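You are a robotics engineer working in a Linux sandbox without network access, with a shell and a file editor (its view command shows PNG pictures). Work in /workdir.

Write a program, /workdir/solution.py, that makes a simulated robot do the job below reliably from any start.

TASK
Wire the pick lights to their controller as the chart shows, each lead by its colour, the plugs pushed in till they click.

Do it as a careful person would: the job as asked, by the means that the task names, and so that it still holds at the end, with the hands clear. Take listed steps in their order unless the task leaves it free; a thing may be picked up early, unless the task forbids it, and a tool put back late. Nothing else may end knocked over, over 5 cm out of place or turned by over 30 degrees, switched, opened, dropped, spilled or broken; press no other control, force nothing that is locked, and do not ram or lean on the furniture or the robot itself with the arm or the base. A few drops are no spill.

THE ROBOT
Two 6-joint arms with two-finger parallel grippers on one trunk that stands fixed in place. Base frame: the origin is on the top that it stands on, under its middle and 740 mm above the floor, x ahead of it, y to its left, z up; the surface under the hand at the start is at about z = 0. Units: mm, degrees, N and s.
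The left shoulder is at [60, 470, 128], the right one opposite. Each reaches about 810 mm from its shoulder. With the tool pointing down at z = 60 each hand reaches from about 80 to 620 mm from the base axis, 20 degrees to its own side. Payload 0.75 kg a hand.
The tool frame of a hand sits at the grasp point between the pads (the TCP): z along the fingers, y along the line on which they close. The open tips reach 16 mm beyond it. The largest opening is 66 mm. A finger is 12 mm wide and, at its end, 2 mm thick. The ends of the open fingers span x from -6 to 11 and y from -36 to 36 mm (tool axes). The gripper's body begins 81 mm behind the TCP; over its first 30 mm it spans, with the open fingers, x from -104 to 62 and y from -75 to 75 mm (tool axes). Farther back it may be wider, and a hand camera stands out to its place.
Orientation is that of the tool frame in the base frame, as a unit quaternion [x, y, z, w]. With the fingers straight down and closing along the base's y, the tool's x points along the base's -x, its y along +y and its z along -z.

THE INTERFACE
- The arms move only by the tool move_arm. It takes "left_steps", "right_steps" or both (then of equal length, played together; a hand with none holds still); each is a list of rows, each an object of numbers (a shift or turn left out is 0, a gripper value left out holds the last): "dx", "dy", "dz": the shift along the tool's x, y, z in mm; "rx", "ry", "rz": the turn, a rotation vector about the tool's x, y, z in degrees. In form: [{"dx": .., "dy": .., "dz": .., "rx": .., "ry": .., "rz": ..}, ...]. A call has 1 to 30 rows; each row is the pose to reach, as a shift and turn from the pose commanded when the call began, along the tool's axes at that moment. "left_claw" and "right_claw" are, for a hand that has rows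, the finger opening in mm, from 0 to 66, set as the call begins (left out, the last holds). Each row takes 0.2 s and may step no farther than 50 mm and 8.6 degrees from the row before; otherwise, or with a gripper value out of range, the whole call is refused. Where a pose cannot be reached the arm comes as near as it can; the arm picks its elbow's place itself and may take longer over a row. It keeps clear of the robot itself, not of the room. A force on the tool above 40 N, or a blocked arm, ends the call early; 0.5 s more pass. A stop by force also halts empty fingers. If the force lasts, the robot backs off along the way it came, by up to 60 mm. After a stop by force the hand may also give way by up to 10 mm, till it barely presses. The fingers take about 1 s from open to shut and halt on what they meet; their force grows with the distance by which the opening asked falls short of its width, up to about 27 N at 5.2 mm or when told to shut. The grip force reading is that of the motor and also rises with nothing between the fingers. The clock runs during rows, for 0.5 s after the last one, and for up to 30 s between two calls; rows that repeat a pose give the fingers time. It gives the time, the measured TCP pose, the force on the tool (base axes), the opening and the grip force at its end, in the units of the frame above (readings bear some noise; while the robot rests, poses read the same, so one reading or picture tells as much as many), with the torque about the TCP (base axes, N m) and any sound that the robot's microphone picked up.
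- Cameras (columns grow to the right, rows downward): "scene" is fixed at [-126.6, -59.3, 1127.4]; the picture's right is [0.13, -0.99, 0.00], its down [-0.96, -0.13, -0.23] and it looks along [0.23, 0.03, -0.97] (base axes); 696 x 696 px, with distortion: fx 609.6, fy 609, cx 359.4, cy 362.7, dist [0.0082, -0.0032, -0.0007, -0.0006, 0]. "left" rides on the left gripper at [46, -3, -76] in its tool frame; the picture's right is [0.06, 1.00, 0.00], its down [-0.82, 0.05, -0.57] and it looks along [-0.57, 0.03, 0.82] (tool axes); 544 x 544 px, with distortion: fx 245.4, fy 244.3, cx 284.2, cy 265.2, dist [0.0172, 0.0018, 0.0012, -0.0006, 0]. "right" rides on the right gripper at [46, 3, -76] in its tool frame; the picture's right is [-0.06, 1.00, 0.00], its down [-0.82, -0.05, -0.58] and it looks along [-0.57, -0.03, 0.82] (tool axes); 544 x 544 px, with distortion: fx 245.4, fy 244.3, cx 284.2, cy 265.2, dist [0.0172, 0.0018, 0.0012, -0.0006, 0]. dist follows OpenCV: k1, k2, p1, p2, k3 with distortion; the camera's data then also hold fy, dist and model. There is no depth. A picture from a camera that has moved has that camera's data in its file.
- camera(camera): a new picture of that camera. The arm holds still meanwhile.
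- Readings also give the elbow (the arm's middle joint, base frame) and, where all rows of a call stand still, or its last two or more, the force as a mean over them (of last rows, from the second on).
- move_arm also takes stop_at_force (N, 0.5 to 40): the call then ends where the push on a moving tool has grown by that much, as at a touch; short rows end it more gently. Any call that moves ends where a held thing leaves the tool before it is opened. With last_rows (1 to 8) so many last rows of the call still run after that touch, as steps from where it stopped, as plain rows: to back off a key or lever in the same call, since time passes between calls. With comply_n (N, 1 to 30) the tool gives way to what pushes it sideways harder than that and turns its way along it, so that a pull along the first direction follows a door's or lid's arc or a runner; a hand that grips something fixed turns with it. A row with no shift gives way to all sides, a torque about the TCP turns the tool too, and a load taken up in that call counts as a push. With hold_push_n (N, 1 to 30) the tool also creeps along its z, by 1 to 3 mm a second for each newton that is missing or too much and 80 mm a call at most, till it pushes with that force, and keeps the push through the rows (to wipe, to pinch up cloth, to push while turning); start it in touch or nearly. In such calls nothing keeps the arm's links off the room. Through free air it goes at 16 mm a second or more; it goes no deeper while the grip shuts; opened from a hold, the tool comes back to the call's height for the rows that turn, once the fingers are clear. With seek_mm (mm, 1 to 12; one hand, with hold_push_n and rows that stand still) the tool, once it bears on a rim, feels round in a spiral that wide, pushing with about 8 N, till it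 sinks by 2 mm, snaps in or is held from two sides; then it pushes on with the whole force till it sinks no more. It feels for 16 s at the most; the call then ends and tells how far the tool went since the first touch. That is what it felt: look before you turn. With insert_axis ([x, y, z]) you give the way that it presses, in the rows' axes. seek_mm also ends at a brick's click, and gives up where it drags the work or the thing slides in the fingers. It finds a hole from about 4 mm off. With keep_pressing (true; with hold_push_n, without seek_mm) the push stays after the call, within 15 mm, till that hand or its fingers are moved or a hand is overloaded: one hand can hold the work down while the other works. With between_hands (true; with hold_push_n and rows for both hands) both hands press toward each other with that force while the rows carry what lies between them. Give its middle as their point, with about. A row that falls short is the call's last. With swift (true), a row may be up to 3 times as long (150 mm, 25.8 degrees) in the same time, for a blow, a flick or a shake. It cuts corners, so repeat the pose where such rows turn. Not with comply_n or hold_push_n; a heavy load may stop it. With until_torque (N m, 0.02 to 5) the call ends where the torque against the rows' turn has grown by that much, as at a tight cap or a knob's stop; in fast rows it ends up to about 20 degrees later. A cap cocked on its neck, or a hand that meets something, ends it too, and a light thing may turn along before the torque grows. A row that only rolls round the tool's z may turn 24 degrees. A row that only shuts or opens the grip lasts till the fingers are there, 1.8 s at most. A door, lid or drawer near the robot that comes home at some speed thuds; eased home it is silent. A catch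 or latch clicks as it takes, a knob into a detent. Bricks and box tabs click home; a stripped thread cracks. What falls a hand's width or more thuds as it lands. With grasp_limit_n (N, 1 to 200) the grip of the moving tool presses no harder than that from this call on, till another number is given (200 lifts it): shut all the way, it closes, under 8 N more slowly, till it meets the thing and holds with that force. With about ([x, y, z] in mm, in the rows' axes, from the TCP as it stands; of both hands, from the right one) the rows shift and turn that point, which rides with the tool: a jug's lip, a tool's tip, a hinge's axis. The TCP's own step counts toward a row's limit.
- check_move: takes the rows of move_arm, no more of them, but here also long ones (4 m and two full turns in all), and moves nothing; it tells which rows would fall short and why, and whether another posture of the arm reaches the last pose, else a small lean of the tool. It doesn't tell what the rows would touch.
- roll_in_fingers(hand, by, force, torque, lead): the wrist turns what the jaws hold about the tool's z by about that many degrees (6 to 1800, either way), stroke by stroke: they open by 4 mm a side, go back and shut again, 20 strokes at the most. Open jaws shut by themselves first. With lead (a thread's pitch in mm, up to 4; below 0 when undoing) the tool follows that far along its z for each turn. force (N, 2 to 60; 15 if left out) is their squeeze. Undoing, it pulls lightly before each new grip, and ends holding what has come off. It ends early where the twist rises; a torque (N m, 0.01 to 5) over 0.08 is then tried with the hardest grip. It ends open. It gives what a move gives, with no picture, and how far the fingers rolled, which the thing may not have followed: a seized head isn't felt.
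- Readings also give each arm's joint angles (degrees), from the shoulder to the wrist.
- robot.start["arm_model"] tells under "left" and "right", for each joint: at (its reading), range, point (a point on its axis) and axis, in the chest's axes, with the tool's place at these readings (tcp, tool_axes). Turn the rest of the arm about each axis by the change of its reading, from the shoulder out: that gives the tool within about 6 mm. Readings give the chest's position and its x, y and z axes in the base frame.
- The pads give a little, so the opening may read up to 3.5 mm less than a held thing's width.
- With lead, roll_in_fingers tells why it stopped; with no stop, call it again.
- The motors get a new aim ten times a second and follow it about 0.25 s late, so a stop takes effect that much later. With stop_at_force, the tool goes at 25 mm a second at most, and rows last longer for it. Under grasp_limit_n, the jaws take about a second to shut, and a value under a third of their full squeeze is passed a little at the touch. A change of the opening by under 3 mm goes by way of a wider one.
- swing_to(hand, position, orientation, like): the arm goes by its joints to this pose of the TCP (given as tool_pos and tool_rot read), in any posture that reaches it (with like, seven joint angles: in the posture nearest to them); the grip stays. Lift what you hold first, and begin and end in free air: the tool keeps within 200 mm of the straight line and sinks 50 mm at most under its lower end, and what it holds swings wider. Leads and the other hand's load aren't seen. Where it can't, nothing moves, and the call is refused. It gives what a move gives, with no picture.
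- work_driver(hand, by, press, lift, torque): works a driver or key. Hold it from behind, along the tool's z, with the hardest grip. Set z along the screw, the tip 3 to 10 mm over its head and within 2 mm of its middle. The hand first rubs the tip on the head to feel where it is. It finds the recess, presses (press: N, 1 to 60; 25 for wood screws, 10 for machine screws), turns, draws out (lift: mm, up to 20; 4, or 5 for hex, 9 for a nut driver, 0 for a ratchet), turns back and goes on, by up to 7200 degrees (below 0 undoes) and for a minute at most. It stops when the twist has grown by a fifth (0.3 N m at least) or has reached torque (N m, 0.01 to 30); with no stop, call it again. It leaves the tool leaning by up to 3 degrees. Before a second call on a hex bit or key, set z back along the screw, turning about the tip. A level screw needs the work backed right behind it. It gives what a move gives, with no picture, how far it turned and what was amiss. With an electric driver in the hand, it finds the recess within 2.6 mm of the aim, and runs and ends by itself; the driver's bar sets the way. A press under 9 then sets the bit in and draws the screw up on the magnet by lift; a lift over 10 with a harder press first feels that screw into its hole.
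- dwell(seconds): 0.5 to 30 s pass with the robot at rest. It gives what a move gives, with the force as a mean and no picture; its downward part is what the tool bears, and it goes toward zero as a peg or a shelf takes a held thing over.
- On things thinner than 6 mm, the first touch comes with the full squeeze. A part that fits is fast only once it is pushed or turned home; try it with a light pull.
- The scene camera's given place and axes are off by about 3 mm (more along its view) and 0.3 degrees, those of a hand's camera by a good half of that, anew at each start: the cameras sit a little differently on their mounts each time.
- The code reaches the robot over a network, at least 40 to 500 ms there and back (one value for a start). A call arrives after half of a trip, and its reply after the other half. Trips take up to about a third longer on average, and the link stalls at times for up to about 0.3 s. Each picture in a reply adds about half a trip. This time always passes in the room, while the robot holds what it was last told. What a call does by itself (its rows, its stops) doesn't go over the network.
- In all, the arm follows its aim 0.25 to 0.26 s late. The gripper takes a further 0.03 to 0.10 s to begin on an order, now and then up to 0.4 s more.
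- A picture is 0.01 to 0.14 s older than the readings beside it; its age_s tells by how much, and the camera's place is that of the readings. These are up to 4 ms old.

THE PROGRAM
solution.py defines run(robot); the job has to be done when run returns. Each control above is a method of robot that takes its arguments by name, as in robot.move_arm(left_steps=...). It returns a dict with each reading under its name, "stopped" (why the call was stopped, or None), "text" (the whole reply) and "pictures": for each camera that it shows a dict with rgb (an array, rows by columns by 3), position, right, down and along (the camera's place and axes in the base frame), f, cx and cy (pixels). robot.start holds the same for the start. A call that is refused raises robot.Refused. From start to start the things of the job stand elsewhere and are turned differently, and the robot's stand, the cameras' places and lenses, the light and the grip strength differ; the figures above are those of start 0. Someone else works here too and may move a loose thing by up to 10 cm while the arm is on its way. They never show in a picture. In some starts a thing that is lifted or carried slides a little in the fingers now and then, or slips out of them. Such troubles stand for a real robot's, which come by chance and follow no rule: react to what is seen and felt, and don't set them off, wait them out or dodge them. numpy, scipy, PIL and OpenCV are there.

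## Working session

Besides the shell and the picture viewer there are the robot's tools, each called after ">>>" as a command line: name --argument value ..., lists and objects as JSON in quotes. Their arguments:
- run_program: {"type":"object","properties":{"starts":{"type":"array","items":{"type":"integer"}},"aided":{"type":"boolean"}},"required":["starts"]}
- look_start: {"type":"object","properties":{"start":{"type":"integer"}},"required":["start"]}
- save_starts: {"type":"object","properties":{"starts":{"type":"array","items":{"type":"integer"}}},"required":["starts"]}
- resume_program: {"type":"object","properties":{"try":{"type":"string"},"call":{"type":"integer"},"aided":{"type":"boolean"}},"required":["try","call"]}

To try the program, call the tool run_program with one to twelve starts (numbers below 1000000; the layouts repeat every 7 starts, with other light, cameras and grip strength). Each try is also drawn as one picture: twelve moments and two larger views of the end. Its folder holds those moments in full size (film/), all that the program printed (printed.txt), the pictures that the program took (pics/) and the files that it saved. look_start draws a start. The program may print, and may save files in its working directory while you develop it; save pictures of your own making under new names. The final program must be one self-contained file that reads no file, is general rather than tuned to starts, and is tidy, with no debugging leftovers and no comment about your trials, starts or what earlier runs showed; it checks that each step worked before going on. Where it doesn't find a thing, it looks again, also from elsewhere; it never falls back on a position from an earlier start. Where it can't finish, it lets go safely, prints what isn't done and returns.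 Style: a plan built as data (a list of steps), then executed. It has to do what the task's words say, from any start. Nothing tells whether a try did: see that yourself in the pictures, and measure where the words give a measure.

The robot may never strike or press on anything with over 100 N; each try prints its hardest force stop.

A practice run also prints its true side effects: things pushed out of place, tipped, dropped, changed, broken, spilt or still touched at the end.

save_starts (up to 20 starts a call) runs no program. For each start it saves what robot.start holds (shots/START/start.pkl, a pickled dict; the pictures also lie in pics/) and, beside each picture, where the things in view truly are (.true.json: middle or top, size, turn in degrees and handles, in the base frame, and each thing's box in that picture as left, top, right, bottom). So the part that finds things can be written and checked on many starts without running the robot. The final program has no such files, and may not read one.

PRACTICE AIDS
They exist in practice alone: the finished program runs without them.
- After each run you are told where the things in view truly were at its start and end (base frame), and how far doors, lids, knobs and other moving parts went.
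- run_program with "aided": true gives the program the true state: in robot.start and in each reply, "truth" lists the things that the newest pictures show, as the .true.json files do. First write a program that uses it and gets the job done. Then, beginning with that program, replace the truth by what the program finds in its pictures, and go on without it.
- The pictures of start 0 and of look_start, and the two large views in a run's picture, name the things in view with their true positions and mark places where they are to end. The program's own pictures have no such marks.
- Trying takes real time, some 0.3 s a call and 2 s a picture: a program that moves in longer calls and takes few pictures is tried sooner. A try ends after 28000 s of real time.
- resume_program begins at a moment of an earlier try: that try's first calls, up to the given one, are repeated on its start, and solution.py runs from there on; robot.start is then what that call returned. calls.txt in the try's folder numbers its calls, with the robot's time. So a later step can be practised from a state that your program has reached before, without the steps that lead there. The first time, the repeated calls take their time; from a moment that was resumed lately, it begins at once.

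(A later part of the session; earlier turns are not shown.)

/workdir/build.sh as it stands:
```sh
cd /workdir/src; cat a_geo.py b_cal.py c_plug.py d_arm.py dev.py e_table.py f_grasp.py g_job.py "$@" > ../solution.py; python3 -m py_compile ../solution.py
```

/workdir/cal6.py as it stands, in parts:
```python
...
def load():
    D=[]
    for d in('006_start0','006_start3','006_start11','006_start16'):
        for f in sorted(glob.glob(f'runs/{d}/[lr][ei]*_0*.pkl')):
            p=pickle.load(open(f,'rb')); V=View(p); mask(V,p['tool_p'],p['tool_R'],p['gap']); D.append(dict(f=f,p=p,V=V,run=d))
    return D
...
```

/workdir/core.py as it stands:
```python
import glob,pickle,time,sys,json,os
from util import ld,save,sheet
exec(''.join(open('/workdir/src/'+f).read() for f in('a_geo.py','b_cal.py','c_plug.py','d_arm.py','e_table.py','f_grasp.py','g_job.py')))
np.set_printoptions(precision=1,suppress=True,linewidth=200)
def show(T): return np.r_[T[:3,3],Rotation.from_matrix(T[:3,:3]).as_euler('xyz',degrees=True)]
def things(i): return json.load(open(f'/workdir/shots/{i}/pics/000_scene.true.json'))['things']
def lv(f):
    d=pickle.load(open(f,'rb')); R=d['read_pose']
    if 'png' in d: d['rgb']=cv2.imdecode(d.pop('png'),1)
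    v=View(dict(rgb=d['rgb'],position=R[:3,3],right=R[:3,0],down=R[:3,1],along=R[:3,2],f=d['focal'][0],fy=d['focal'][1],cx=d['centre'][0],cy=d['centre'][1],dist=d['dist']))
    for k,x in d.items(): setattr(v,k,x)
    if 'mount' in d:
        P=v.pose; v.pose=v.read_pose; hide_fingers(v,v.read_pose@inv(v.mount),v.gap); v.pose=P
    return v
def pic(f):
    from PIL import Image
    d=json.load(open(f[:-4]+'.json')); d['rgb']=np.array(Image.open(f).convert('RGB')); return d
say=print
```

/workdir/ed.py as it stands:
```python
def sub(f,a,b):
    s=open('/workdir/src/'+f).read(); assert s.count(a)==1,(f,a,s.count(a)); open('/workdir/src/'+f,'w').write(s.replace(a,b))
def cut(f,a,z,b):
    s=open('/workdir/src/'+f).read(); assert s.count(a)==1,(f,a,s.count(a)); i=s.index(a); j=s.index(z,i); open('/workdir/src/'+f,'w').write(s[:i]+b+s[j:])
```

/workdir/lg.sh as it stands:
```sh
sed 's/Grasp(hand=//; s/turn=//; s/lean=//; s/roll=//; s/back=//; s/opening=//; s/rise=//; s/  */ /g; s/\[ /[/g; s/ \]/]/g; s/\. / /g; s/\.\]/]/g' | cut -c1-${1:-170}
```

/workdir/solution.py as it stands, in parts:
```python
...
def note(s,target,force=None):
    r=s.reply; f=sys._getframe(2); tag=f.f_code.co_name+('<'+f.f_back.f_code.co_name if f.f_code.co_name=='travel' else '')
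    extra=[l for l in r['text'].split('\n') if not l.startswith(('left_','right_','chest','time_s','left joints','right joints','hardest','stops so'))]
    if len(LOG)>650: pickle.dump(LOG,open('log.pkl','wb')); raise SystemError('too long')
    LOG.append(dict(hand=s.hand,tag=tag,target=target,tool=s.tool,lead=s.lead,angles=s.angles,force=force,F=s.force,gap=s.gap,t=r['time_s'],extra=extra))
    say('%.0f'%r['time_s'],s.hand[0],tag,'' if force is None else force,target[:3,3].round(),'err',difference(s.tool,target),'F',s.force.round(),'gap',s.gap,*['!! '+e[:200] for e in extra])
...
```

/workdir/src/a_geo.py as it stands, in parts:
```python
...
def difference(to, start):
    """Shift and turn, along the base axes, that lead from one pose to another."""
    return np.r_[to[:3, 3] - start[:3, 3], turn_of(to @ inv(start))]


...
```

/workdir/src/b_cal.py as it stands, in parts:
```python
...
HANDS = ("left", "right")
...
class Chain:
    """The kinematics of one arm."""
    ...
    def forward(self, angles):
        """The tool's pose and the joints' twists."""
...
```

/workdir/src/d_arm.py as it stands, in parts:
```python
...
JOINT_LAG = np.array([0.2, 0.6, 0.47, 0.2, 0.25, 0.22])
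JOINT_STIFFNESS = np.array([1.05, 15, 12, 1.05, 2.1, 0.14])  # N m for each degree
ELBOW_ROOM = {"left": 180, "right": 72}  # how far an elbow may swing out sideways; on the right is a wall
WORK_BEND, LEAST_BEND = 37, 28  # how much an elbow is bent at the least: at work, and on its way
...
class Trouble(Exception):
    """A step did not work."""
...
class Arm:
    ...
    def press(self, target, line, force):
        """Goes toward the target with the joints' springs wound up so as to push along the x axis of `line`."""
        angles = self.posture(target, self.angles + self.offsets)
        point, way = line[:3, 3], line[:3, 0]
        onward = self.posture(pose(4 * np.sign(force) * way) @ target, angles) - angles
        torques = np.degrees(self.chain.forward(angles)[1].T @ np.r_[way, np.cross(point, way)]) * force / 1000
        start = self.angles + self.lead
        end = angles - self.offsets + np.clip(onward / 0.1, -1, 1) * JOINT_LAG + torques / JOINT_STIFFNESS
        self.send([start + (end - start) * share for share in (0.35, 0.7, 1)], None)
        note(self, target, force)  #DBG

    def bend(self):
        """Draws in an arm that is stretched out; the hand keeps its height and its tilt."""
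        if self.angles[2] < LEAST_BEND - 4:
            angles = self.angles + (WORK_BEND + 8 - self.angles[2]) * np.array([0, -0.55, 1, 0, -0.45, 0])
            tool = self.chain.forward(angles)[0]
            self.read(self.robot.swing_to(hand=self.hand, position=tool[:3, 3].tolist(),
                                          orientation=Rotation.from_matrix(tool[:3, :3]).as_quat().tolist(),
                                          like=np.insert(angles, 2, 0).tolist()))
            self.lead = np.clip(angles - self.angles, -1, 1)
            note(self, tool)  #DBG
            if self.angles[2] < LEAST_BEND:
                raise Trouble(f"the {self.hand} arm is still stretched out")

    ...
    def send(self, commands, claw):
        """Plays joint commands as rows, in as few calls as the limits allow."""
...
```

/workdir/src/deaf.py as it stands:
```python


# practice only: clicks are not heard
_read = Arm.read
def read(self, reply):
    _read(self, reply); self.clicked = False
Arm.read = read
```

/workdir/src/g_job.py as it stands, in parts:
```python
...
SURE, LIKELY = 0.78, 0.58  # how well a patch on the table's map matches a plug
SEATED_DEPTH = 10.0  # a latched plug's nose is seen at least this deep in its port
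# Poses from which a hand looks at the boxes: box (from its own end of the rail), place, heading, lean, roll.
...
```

>>> run_program --starts '[312,319]'

```text
start 312: the program ran to its end; ended at 560 s after 385 calls; force stops 0; side effects: none; picture: runs/039_start312/film.png
truly, at the start (base frame, mm): red lead middle [70.0, -100.0, 3.0]; red plug middle [141.0, -28.0, 7.0], turned -71.0 degrees; red plug middle [171.0, -113.0, 7.0], turned -71.0 degrees; green lead middle [20.0, 125.0, 3.0]; green plug middle [117.0, 156.0, 7.0], turned -99.0 degrees; green plug middle [103.0, 67.0, 7.0], turned -99.0 degrees; blue lead middle [-74.0, 190.0, 3.0]; blue plug middle [13.0, 243.0, 7.0], turned -85.0 degrees; blue plug middle [21.0, 153.0, 7.0], turned -85.0 degrees; yellow lead middle [-24.0, -237.0, 3.0]; yellow plug middle [78.0, -242.0, 7.0], turned -119.0 degrees; yellow plug middle [35.0, -321.0, 7.0], turned -119.0 degrees; wiring chart middle [428.0, 67.0, 131.0], turned -91.0 degrees
truly, at the end (base frame, mm): red lead middle [135.0, 55.0, 17.0]; red plug middle [222.0, 114.0, 34.0], turned -90.0 degrees; red plug middle [222.0, -4.0, 33.0], turned -90.0 degrees; green lead middle [134.0, 220.0, 17.0]; green plug middle [222.0, 274.0, 34.0], turned -90.0 degrees; green plug middle [222.0, 166.0, 33.0], turned -90.0 degrees; blue lead middle [135.0, -115.0, 17.0]; blue plug middle [222.0, -56.0, 33.0], turned -91.0 degrees; blue plug middle [222.0, -174.0, 34.0], turned -90.0 degrees; yellow lead middle [134.0, -279.0, 17.0]; yellow plug middle [222.0, -226.0, 34.0], turned -90.0 degrees; yellow plug middle [222.0, -334.0, 33.0], turned -89.0 degrees; clip box middle [180.0, 600.0, 9.0], turned -95.0 degrees; wiring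 chart middle [428.0, 67.0, 131.0], turned -91.0 degrees
All four leads are wired as the chart shows, and every plug has latched.
picks 11 touches 9 shoves 0 troubles 0 pulls 8 views 98

start 319: the program ran to its end; ended at 745 s after 440 calls; force stops 0; side effects: none; picture: runs/039_start319/film.png
truly, at the start (base frame, mm): red lead middle [70.0, -100.0, 3.0]; red plug middle [141.0, -28.0, 7.0], turned -71.0 degrees; red plug middle [171.0, -113.0, 7.0], turned -71.0 degrees; green lead middle [20.0, 125.0, 3.0]; green plug middle [117.0, 156.0, 7.0], turned -99.0 degrees; green plug middle [103.0, 67.0, 7.0], turned -99.0 degrees; blue lead middle [-74.0, 190.0, 3.0]; blue plug middle [13.0, 243.0, 7.0], turned -85.0 degrees; blue plug middle [21.0, 153.0, 7.0], turned -85.0 degrees; yellow lead middle [-24.0, -237.0, 3.0]; yellow plug middle [78.0, -242.0, 7.0], turned -119.0 degrees; yellow plug middle [35.0, -321.0, 7.0], turned -119.0 degrees; clip box middle [180.0, 600.0, 9.0], turned -95.0 degrees; wiring chart middle [428.0, 67.0, 131.0], turned -91.0 degrees; teal mailer right lid wing middle [271.0, 795.0, 2.0], turned to 0.0 degrees (shut 90.0, open 0.0)
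truly, at the end (base frame, mm): red lead middle [135.0, 52.0, 17.0]; red plug middle [222.0, 114.0, 33.0], turned -90.0 degrees; red plug middle [222.0, -4.0, 34.0], turned -90.0 degrees; green lead middle [134.0, 219.0, 17.0]; green plug middle [222.0, 274.0, 34.0], turned -90.0 degrees; green plug middle [222.0, 166.0, 33.0], turned -90.0 degrees; blue lead middle [135.0, -115.0, 17.0]; blue plug middle [222.0, -56.0, 33.0], turned -90.0 degrees; blue plug middle [222.0, -174.0, 34.0], turned -90.0 degrees; yellow lead middle [133.0, -279.0, 18.0]; yellow plug middle [222.0, -226.0, 33.0], turned -90.0 degrees; yellow plug middle [222.0, -334.0, 34.0], turned -90.0 degrees; clip box middle [180.0, 600.0, 9.0], turned -95.0 degrees; soap box middle [50.0, 600.0, 9.0], turned -86.0 degrees; teal mailer right inner wall middle [88.0, 706.0, 2.0], turned to 0.0 degrees (shut 90.0, open 0.0); teal mailer right wall top middle [88.0, 740.0, 2.0], turned to 0.0 degrees (shut 90.0, open 0.0)
truly, parts that move: teal mailer right lid wing turns from 90 (shut) to 0 (open) degrees: 0 at the start, 0 to 0 on the way, 0 at the end; teal mailer right inner wall turns from 90 (shut) to 0 (open) degrees: 0 at the start, 0 to 0 on the way, 0 at the end; teal mailer right wall top turns from 90 (shut) to 0 (open) degrees: 0 at the start, 0 to 0 on the way, 0 at the end
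Trouble at the step 'plug in both ends of the red lead': the left hand did not get to [200. 114.  70.]
All four leads are wired as the chart shows, and every plug has latched.
picks 12 touches 9 shoves 1 troubles 1 pulls 9 views 106
```

```bash
cd /workdir; grep -c "was blocked" runs/039*/log.txt; grep -n -B16 -A8 -m1 "TROUBLE" runs/039_start319/log.txt | grep -v "match\|view" | sh lg.sh 170; grep -n -B14 -A4 -m1 " shove " runs/039_start319/log.txt | grep -v "match\|view" | sh lg.sh 170
```

```text
runs/039_start312/log.txt:2
runs/039_start319/log.txt:2
429-407 l push 11 [159 114 45] err [-24.5 -9 -0.6 0.1 1.5 -3] F [0 -7 -2] gap 14.7
430- tip [-68.9 -10.3 -1.3]
431-408 l push 13 [135 113 45] err [-20.6 -5.3 0.6 -0 1 -2.1] F [2 -6 -2] gap 14.7
432- tip [-88.3 -6.2 0.1]
433-410 l push 15 [116 113 45] err [-14 -2.8 1.9 0.3 0.8 -1.6] F [-1 -5 -2] gap 14.7
434- tip [-101.1 -3.5 1.4]
435-411 l push 17 [103 113 45] err [-8.8 -1.6 2.3 0.4 0.3 -1.2] F [1 -4 -2] gap 14.7
436- tip [-108.5 -2.1 2.1]
437-413 l push 19 [96 113 45] err [-4 -1.4 2.8 0.2 -0.1 -0.6] F [0 -6 -2] gap 14.7
438- tip [-111 -1.7 2.8]
439-414 l push 21 [93 113 45] err [-1.3 -0.1 3.1 0.4 -0.2 -0.3] F [-1 -5 -2] gap 14.7
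440- tip [-110.8 -0.2 3.2]
441-416 l push_home 0 [92 113 48] err [-52.8 1.6 -0 0.7 2 -5.5] F [1 0 -4] gap 14.7
442-418 l release [38 114 49] err [0 0 0 -0 0 -0] F [-0 2 -3] gap 25.9
443-419 l release [38 114 74] err [-8 0.2 4.5 0.3 2.2 1.6] F [0 0 -4] gap 25.9
444-422 l travel<check_port [200 114 70] err [-49 -14.7 -0.1 -1 1.7 -6] F [-1 -1 3] gap 40.0
445:TROUBLE Trouble('the left hand did not get to [200 114 70]')
446-424 l release [152 99 69] err [0 0 0 0 0 0] F [-0 -0 2] gap 25.8
447-426 l release [152 99 94] err [-0.8 -0.6 -1.5 0.4 0.2 -0.3] F [1 0 -4] gap 25.8
448-428 l travel<check_port [200 114 70] err [-2.6 -1.8 0.9 0.3 -0 -0.2] F [1 -1 3] gap 39.8
450- in port 3 [13 0 0] 0.00 
451-432 l travel<look_at_table [135 175 205] err [-1.1 -0.1 1.1 -0.3 -0.2 -0.2] F [0 -1 -3] gap 65.7
453-434 l look_at_table [135 175 205] err [3 0.6 -1.9 0.2 0 0.5] F [-1 4 -3] gap 65.7
709-677 r release [218 -175 69] err [-0.3 0.3 -0.6 -0.2 0.2 -0.3] F [1 0 -3] gap 25.8
710-680 r travel<check_port [203 -174 70] err [-1.3 -0.9 -0.4 0 -0.2 0.1] F [0 0 2] gap 40.0
712- in port 6 [12.5 -0.7 -0] 0.77 latched
713-STEP find the yellow lead in its two ports
714-683 r travel<check_port [205 -334 70] err [-0 1.1 0.5 0.2 0.7 0.3] F [3 3 -0] gap 40.0
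716- in port 8 [9.9 0.2 -1.1] 0.88 latched
717-686 r travel<check_port [204 -226 70] err [-0.6 -0.9 -3.9 -0.3 0.3 -0.6] F [-1 -1 2] gap 40.0
719- in port 7 [11.4 -0.2 1] 0.88 latched
720-689 r travel<check_port [205 -334 70] err [0.7 2.2 2.7 0.3 0.7 0.3] F [3 2 1] gap 40.0
722- in port 8 [9.9 0.1 -0.5] 0.88 latched
723:691 r shove [188 -334 61] err [-0.4 0 -3.2 -5.6 5.2 -0.3] F [1 -1 1] gap 21.8
724-693 r shove [198 -334 42] err [1 1.1 1.9 0.7 -0.1 -0.1] F [3 4 -1] gap 21.8
725-695 r shove [199 -334 44] err [0 0 0 0 0 -0] F [0 2 0] gap 14.9
726-696 r push 10 [201 -334 44] err [-0.5 0.2 -1.6 -0.4 0.2 0.1] F [-13 -2 -1] gap 14.9
727- tip [10.8 0.2 -1.8]
```

```bash
cd /workdir; sed -n 396,429p runs/039_start319/log.txt | grep -v "match\|view" | sh lg.sh 250; python3 - <<'E'
import pickle,numpy as np
np.set_printoptions(precision=1,suppress=True,linewidth=200)
L=pickle.load(open('runs/039_start319/log.pkl','rb'))
for e in L:
    if 392<e['t']<429: print('%.0f'%e['t'],e['tag'],e['force'],e['angles'],e['lead'])
E
```

```text
 near [140.3 -29.4 6.2 0.7 -1.2 19.7] 0.79 'left', 0, 15, 0, 5, 30, 1)
379 l pick [135 -31 19] err [1.8 -3.8 2.1 -0.8 0.1 -0.1] F [1 1 2] gap 29.9
382 l pick [138 -34 19] err [0 0 0 -0 0 -0] F [0 1 3] gap 14.8
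383 l pick [132 -36 47] err [-0.5 -0.8 -3.8 0.3 -0 0.3] F [1 -1 -3] gap 14.8
 in hand [0.3 -0.4 1 -0.1 1.9 -1.5] tips [-3.8 0.3 -4.9] 0.77
386 l travel<insert [172 114 45] err [-0.3 -2 4.1 -0.7 -0.2 0.3] F [0 -1 2] gap 14.8
388 l insert [187 114 45] err [0.4 0.3 -0.4 -0 0.4 -0.1] F [-1 6 0] gap 14.8
 port seen True
 in hand [-0.4 0 0.1 0.6 -0.8 0.3] tips [-3.4 0.3 -4.9] 0.80
390 l insert [204 114 45] err [-0.6 -0.7 -0.3 -0.2 0.4 -0.4] F [-2 6 2] gap 14.8
 touch 3 (0, 0) [0 0] [0.8 -1 -0.5]
392 l push 5 [205 114 45] err [3.4 0.4 -0.4 -0 -0.1 -0.2] F [-5 3 -1] gap 14.8
 tip [5.7 0.2 -0.4]
393 l push 7 [210 114 45] err [-0.4 0.5 -0.5 -0.1 -0.2 -0.4] F [-10 4 1] gap 14.8
 tip [6.9 0.3 -0.4]
395 l push 9 [211 114 45] err [-0.7 0.4 -0.4 -0.1 -0.2 -0.4] F [-12 5 0] gap 14.8
 tip [7.7 0.2 -0.2]
396 l push 11 [212 114 45] err [-1 0.5 -0.4 0.2 -0.1 -0.3] F [-14 5 1] gap 14.8
 tip [8.3 0.4 -0.4]
398 l push 13 [212 114 45] err [2.3 0.5 -0.3 -0 -0.2 -0.3] F [-14 2 2] gap 14.8 !! heard: snap
 tip [12.1 0.4 -0.2]
399 l push 15 [216 114 45] err [-0.7 0.6 -0.1 0.1 0.1 -0.4] F [-21 5 3] gap 14.7
 tip [12.3 0.4 -0.2]
400 l push 17 [216 114 45] err [-0.7 0.6 -0.1 0.1 0.1 -0.3] F [-24 6 3] gap 14.7
 tip [12.3 0.4 -0.2]
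402 l push 19 [216 114 45] err [-0.7 0.6 -0.1 0.3 0.3 -0.4] F [-26 8 3] gap 14.7
 tip [12.3 0.5 -0.3]
404 l push 21 [216 114 45] err [-0.7 0.5 -0.1 0.2 0.3 -0.2] F [-28 5 5] gap 14.7
 tip [12.3 0.5 -0.3]
405 l holds 0 [215 115 45] err [-56.9 -15.2 -2 0 2.6 -5.8] F [0 -6 -1] gap 14.7 !! heard: pop
 pull 0 [-56.9 -15.2 -2]
407 l push 11 [159 114 45] err [-24.5 -9 -0.6 0.1 1.5 -3] F [0 -7 -2] gap 14.7
393 push 7 [ 76.4  12.1 112.9 -21.9  50.7  88.6] [-2.7  0.7 -0.9 -0.7  0.1 -0.2]
395 push 9 [ 76.3  12.1 112.9 -21.8  50.7  88.5] [-3.4  0.7 -0.9 -1.   0.1 -0.2]
396 push 11 [ 76.2  12.3 112.5 -21.7  51.1  88.3] [-4.1  0.6 -0.7 -1.5 -0.4 -0.2]
398 push 13 [ 75.6  12.3 112.5 -21.8  50.7  87.9] [-4.3  0.6 -0.7 -1.7 -0.   0.2]
399 push 15 [ 75.5  12.4 112.4 -21.4  50.9  87.4] [-5.4  0.7 -0.8 -2.3 -0.2  0.2]
400 push 17 [ 75.5  12.4 112.4 -21.4  50.9  87.5] [-6.   0.7 -0.8 -2.6 -0.3  0.1]
402 push 19 [ 75.4  12.5 112.1 -21.1  51.2  87. ] [-6.6  0.6 -0.6 -3.2 -0.6  0.6]
404 push 21 [ 75.4  12.4 112.2 -21.1  51.1  87.2] [-7.3  0.6 -0.6 -3.5 -0.5  0.3]
405 holds 0 [ 83.   12.4 112.2 -17.9  51.7  87. ] [-7.6  0.   0.  -3.2 -0.6  0.2]
407 push 11 [ 87.4  11.4 113.5 -19.8  53.1  95.5] [-7.1 -0.2  0.7 -3.7 -0.7  0.9]
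408 push 13 [ 90.7  10.7 114.4 -20.3  54.   99.9] [-7.4 -0.1  0.5 -3.4 -0.5  0. ]
410 push 15 [ 92.9  10.5 114.5 -20.2  55.1 102.3] [-7.1 -0.1  0.8 -3.7 -0.8  0.6]
411 push 17 [ 94.3  10.5 114.5 -20.6  55.8 104.2] [-7.2 -0.2  0.9 -3.4 -0.8  0.5]
413 push 19 [ 95.   10.5 114.5 -21.1  56.  105.8] [-7.3 -0.2  0.9 -3.2 -0.5  0. ]
414 push 21 [ 95.   10.4 114.6 -21.1  56.3 106. ] [-7.6 -0.1  0.8 -3.4 -0.7  0.2]
416 push_home 0 [102.4  10.5 114.  -18.4  57.3 106.1] [-7.4 -0.1  0.5 -2.7 -1.  -0.1]
418 release None [102.4  10.4 113.7 -18.   57.5 105.9] [-7.4 -0.   0.8 -3.1 -1.2  0.1]
419 release None [102.4   7.7 110.6 -14.6  63.1 104.5] [-7.4 -0.5  0.1 -1.2  0.2 -0.2]
422 travel<check_port None [ 84.    9.1 111.  -17.2  55.3  85.6] [-0.2  0.8  0.3 -1.2 -0.2  0.2]
424 release None [ 84.    9.2 111.  -17.4  55.3  85.8] [-0.2  0.5  0.4 -0.  -0.2  0.1]
426 release None [ 84.1   7.3 108.5 -16.5  59.9  83.9] [-0.3 -0.8 -0.4  0.1  0.2  0. ]
428 travel<check_port None [ 77.7   9.7 110.2 -19.3  56.5  85.9] [-0.2  0.5  0.7 -0.2 -0.6  0.1]
```

```bash
cd /workdir; grep -n "^\(2[0-9][0-9]\) " runs/039_start319/calls.txt | sed -n 20,26p | cut -c1-200; python3 - <<'E'
from core import *
S=pickle.load(open('shots/0/start.pkl','rb')); C={h:Chain(S,h) for h in HANDS}
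rows=[]
for f in sorted(glob.glob('runs/0[23]*/log.pkl')):
    L=pickle.load(open(f,'rb'))
    for i,e in enumerate(L[:-1]):
        if e['force'] is not None and np.abs(e['lead']).max()>5.8:
            c=C[e['hand']]; d=difference(c.forward(e['angles']+e['lead'])[0],c.forward(e['angles'])[0]); n=L[i+1]
            rows.append((np.linalg.norm(d[:3]),np.linalg.norm(d[3:]),f.split('/')[1],e['hand'][0],int(e['target'][1,3]),e['force'],e['lead'][0].round(1),e['F'].round(),'next',n['tag'],n['force'],'%.0f'%np.linalg.norm((n['tool']-n['target'])[:3,3]),[x[:40] for x in n['extra']]))
rows.sort(key=lambda r:-r[0])
print(len(rows))
for r in rows[:48]: print('%.1f %.1f'%r[:2],*r[2:])
E
```

```text
219:219 377.1 s camera
220:220 379.4 s move_arm
221:221 381.6 s move_arm
222:222 383.0 s move_arm
223:223 383.3 s camera
224:224 386.0 s move_arm
225:225 387.6 s move_arm
91
97.4 9.1 028_start150 r -57 28 -11.1 [-10.   3.   2.] next holds 0 70 ['heard: pop']
87.1 8.0 028_start150 r -57 25 -10.0 [-7.  3.  2.] next push 28 2 []
76.7 7.0 028_start150 r -57 22 -8.8 [-3.  4.  3.] next push 25 2 []
73.2 6.5 039_start312 l -55 13 -6.8 [-16.   7.   1.] next press None 0 ['stopped in row 3 (left hand): the arm wa']
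72.3 6.5 028_start150 l -56 13 -6.8 [-16.  -0.   4.] next press None 0 ['heard: snap', 'stopped in row 3 (left hand): the arm wa']
72.2 6.4 026_start1048 l -57 13 -6.7 [-18.  10.   0.] next push_home 0 1 []
71.1 6.7 028_start150 r -55 0 -8.4 [-2.  2. -3.] next push 10 29 []
71.0 6.7 039_start319 l -56 13 -6.6 [-13.   2.  -0.] next press None 0 ['stopped in row 3 (left hand): the arm wa']
70.9 6.8 038_start312 l -55 13 -6.6 [-16.   6.  -0.] next press None 0 ['heard: snap', 'stopped in row 3 (left hand): the arm wa']
70.6 6.2 032_start144 l -56 13 -6.5 [-18.  12.   0.] next push_home 0 1 []
70.4 6.6 031_start144 l -57 13 -6.4 [-16.  10.   1.] next push_home 0 1 []
70.2 6.2 030_start306 l -57 13 -6.5 [-16.   8.  -2.] next push_home 0 1 []
69.8 6.1 030_start304 l -56 13 -6.4 [-14.  -5.   5.] next push_home 0 0 []
69.8 6.6 037_start156 l -56 13 -6.3 [-16.  10.   1.] next push_home 0 1 []
69.5 6.9 020_start122 l -57 13 -6.5 [-16.   6.   1.] next push_home 0 0 []
69.5 6.4 038_start311 l -57 13 -6.4 [-14.   5.  -2.] next push_home 0 0 []
69.5 6.1 038_start310 l -56 13 -6.5 [-16.   5.   2.] next push_home 0 1 []
69.4 6.3 038_start309 l -56 13 -6.3 [-18.   3.   5.] next push_home 0 0 []
69.3 6.7 027_start143 l -57 13 -6.5 [-16.   6.  -0.] next push_home 0 0 []
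69.1 6.4 026_start122 l -56 13 -6.4 [-14.  -2.   2.] next push_home 0 0 []
69.0 6.0 027_start146 l -59 13 -6.5 [-15.   2.   4.] next push_home 0 1 []
69.0 6.8 027_start140 l -59 13 -6.4 [-15.   1.   0.] next push_home 0 1 []
66.4 6.2 026_start122 r -4 15 -6.8 [-19.  -7.   1.] next push_home 0 1 []
66.1 6.4 039_start319 r -4 15 -6.7 [-18.  -1.   1.] next press None 0 ['stopped in row 3 (right hand): the arm w']
66.1 6.2 028_start150 r -57 19 -7.6 [-23.  -5.   0.] next push 22 2 []
65.8 6.2 039_start312 r -3 15 -6.9 [-20.  -4.   4.] next press None 0 ['stopped in row 3 (right hand): the arm w']
65.7 6.5 038_start312 r -55 19 -7.6 [-25.  -4.   2.] next press None 0 ['stopped in row 2 (right hand): the arm w']
65.5 6.9 038_start309 r -4 15 -6.6 [-17.  -0.   2.] next push_home 0 1 []
65.0 6.1 028_start150 r -56 28 -7.8 [-0.  7. -2.] next push_home 0 62 []
65.0 6.4 038_start312 r -55 19 -7.5 [-22.  -1.   3.] next press None 0 ['stopped in row 3 (right hand): the arm w']
64.9 6.2 038_start312 r -56 19 -7.5 [-22.  -2.   2.] next press None 0 ['stopped in row 1 (right hand): the arm w']
64.8 6.1 038_start312 r -56 19 -7.5 [-23.  -1.   2.] next press None 0 ['stopped in row 2 (right hand): the arm w']
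64.5 6.1 020_start120 r -4 15 -6.7 [-19.  -7.  -0.] next push_home 0 1 []
64.2 6.3 028_start150 r -56 10 -7.6 [ 0.  6. -2.] next push 13 17 []
64.2 6.3 028_start150 r -56 22 -7.7 [-1.  0. -2.] next push 25 22 []
63.9 6.0 028_start150 r -56 19 -7.8 [ 0.  0. -3.] next push 22 11 []
63.7 6.0 028_start150 r -56 25 -7.5 [-1.  5. -2.] next push 28 30 []
63.4 6.1 029_start211 r -4 15 -6.6 [-18.  -4.  -0.] next push_home 0 1 []
63.2 6.4 037_start154 r -7 15 -6.4 [-17.  -3.  -4.] next push_home 0 1 []
62.9 6.0 037_start152 r -6 15 -6.6 [-16.   2.   1.] next push_home 0 1 []
62.9 5.7 028_start150 r -61 0 -7.6 [ 0.  3. -2.] next release None 0 []
62.8 6.3 031_start144 r -4 15 -6.6 [-17.   0.   1.] next push_home 0 1 []
62.5 6.0 028_start150 r -56 13 -7.4 [-0.  3. -3.] next push 16 7 []
62.5 5.6 032_start144 l -56 11 -5.8 [-14.   7.   2.] next push 13 2 ['heard: snap']
62.5 6.0 039_start319 l -56 11 -5.9 [-14.   5.  -1.] next push 13 2 ['heard: snap']
62.2 5.4 030_start306 l -57 11 -5.8 [-15.  11.   0.] next push 13 3 ['heard: snap']
62.1 5.6 038_start312 l -55 11 -5.8 [-13.   4.   1.] next push 13 1 []
62.0 5.9 020_start122 l -57 11 -5.8 [-15.   5.   2.] next push 13 3 ['heard: snap']
```

```bash
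cd /workdir; python3 - <<'E'
from ed import *
f='d_arm.py'
sub(f,"ELBOW_ROOM = ","MOST_WIND_UP = 6.5  # a joint that is much farther from its command counts as blocked and gives up its push\nELBOW_ROOM = ")
cut(f,"        start = self.angles + self.lead\n        end = angles","    def bend(",'''        wind_up = torques / JOINT_STIFFNESS
        wind_up /= max(1, np.abs(wind_up).max() / MOST_WIND_UP)
        start = self.angles + self.lead
        end = angles - self.offsets + np.clip(onward / 0.1, -1, 1) * JOINT_LAG + wind_up
        self.send([start + (end - start) * share for share in (0.35, 0.7, 1)], None)
        note(self, target, force)  #DBG
        if force >= 0 and (target - self.tool)[:3, 3] @ way > 14:
            self.lead = np.zeros(6)
            raise Trouble(f"the {self.hand} arm has given way")

''')
E
sed -n '/def press/,/def bend/p' src/d_arm.py; sh build.sh deaf.py; tail -3 solution.py; cat src/e_table.py
```

```text
    def press(self, target, line, force):
        """Goes toward the target with the joints' springs wound up so as to push along the x axis of `line`."""
        angles = self.posture(target, self.angles + self.offsets)
        point, way = line[:3, 3], line[:3, 0]
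        onward = self.posture(pose(4 * np.sign(force) * way) @ target, angles) - angles
        torques = np.degrees(self.chain.forward(angles)[1].T @ np.r_[way, np.cross(point, way)]) * force / 1000
        wind_up = torques / JOINT_STIFFNESS
        wind_up /= max(1, np.abs(wind_up).max() / MOST_WIND_UP)
        start = self.angles + self.lead
        end = angles - self.offsets + np.clip(onward / 0.1, -1, 1) * JOINT_LAG + wind_up
        self.send([start + (end - start) * share for share in (0.35, 0.7, 1)], None)
        note(self, target, force)  #DBG
        if force >= 0 and (target - self.tool)[:3, 3] @ way > 14:
            self.lead = np.zeros(6)
            raise Trouble(f"the {self.hand} arm has given way")

    def bend(self):
def read(self, reply):
    _read(self, reply); self.clicked = False
Arm.read = read
# ---------------------------------------------------------------- the chart and the leads on the table

LEADS = ("green", "red", "blue", "yellow")
CHART_HEIGHT = 170.0


def read_chart(view, buttons):
    """The two ports of each lead. The chart behind the rail draws the boxes as they stand, and each lead
    as a coloured U from one box to the next; the port at either end of the row stays empty."""
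    places = {}
    for colour in LEADS:
        pixels = np.argwhere(view.mask(colour) * view.free)[:, ::-1]
        points = view.at_height(pixels, CHART_HEIGHT)[:, :2] - buttons[CONTROLLER] if len(pixels) else pixels
        points = points[(np.abs(points - (230, 0)) < (200, 400)).all(1)]
        if len(points) < 8:
            return None
        places[colour] = np.median(points, 0)
    order = sorted(LEADS, key=lambda colour: -places[colour][1])
    steps = np.abs(np.diff([places[colour] for colour in order], axis=0))
    if steps[:, 0].max() < 70 and 35 < steps[:, 1].min() and steps[:, 1].max() < 170:
        return {colour: (2 * i + 1, 2 * i + 2) for i, colour in enumerate(order)}
    return None


class Table:
    """What the hand cameras last saw of the leads, as a map from above for each colour."""
    CELL = 1.5
    X, Y = np.arange(-130, 250, CELL), np.arange(-480, 480, CELL)
    HEADINGS = np.arange(-170, 181, 10.0)
    # Patterns, as zones: weight, from back to front, from inner to outer. A full match adds up to 1.
    PLUG = [(0.7, -13, 13, 0, 7), (0.3, -34, -15, 0, 2.5), (-0.4, -12, 12, 14, 18), (-0.4, 20, 32, 0, 7)]
    CABLE = [(1, -10, 10, 0, 1), (-3, -14, 14, 6, 17)]

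    def __init__(self):
        x, y = np.meshgrid(self.X, self.Y, indexing="ij")
        self.points = np.dstack([x, y, np.full(x.shape, BODY[2])])
        self.maps = {colour: np.zeros(x.shape, np.float32) for colour in LEADS}

    def pattern(self, zones, heading):
        x, y = np.meshgrid(*2 * [np.arange(-25, 26) * self.CELL], indexing="ij")
        along, across, _ = np.moveaxis(apply(flat(0, 0, 0, -heading), np.dstack([x, y, 0 * x])), -1, 0)
        weights = np.zeros(x.shape, np.float32)
        for weight, back, front, inner, outer in zones:
            zone = (back <= along) & (along <= front) & (inner <= np.abs(across)) & (np.abs(across) <= outer)
            weights += weight * zone / zone.sum()
        return weights

    def update(self, view, seated):
        """Takes in a picture; the plugs that sit in their ports hide the table behind them."""
        free = view.free.copy()
        for plug in seated:
            free[plug_patch(view, plug, 4) > 0] = 0
        pixels = view.project(self.points).clip(-9, 9999)
        rays = unit(self.points - view.pose[:3, 3])
        seen = (sample(free, pixels, cv2.INTER_NEAREST) > 0) & (rays[..., 2] < -0.66) & (rays @ view.pose[:3, 2] > 0.4)
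        for colour in LEADS:
            self.maps[colour][seen] = sample(view.mask(colour), pixels, cv2.INTER_LINEAR)[seen]

    @contextlib.contextmanager
    def changing(self, colour):
        """Forgets a lead's place once it has been handled."""
        try:
            yield
        finally:
            self.maps[colour][:] = 0

    def matches(self, image, zones, least, level):
        """The poses at which a map matches a pattern at least that well, the best first."""
        scores = np.array([cv2.filter2D(image, -1, self.pattern(zones, heading), borderType=cv2.BORDER_CONSTANT)
                           for heading in self.HEADINGS])
        best = scores.max(0)
        while best.max() > least:
            i, j = np.unravel_index(best.argmax(), best.shape)
            found = flat(self.X[i], self.Y[j], level + BODY[2], self.HEADINGS[scores[:, i, j].argmax()])
            say("      match", show(found)[[0, 1, 5]], "%.2f" % best.max())  #DBG
            best[(np.abs(apply(inv(found), self.points)[..., :2] + (10, 0)) < (36, 15)).all(2)] = 0
            yield found

    def plugs(self, colour, most, least, level):
        """The poses of the loose plugs of that colour. First comes the left one: it has the lead on its right."""
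        found = itertools.islice(self.matches(self.maps[colour], self.PLUG, least, level), most)
        middle = np.average(self.points.reshape(-1, 3), 0, self.maps[colour].ravel() + 1e-9)
        return sorted(found, key=lambda plug: apply(inv(plug), middle)[1] - 0.3 * plug[1, 3])

    def cable(self, colour, near, level):
        """Poses along a lead's cable where no other lead lies beside it, the nearest first."""
        clear = cv2.dilate(self.others(colour), np.ones((13, 13))) < 0.3
        found = self.matches(self.maps[colour] * clear, self.CABLE, 0.55, level)
        return sorted(found, key=lambda place: np.linalg.norm(place[:3, 3] - near))

    def others(self, colour):
        return sum(self.maps[other] for other in LEADS if other != colour)

    def room(self, colour, plug):
        """A function that tells how far places lie from every lead, but for this plug and its end of the cable."""
        far = np.linalg.norm(self.points - apply(plug, (-35, 0, 0)), axis=2) > 60
        taken = self.others(colour) + self.maps[colour] * far
        gaps = self.CELL * cv2.distanceTransform((taken < 0.3).astype(np.uint8), cv2.DIST_L2, 5).clip(0, 999)
        cells = lambda points: (points[..., 1::-1] - (self.Y[0], self.X[0])) / self.CELL
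        return lambda points: sample(gaps, cells(points), cv2.INTER_NEAREST)
```

```bash
cd /workdir; python3 - <<'E'
from ed import *
sub('g_job.py',"SEATED_DEPTH = 10.0","SEATED_DEPTH = 9.5")
E
sed -i 's/^MODE = .*/MODE = dict(drop=0.06, scramble=0, blind=0.0, tug=0, side=0)/' src/faults.py; sh build.sh faults.py deaf.py && grep -n "^MODE\|^SEATED\|^MOST_WIND\|^Arm.read" solution.py; rm -rf src_bak_2200; cp -r src src_bak_2200
```

```text
540:MOST_WIND_UP = 6.5  # a joint that is much farther from its command counts as blocked and gives up its push
935:SEATED_DEPTH = 9.5  # a latched plug's nose is seen at least this deep in its port
1505:MODE = dict(drop=0.06, scramble=0, blind=0.0, tug=0, side=0)
1588:Arm.read = read
```

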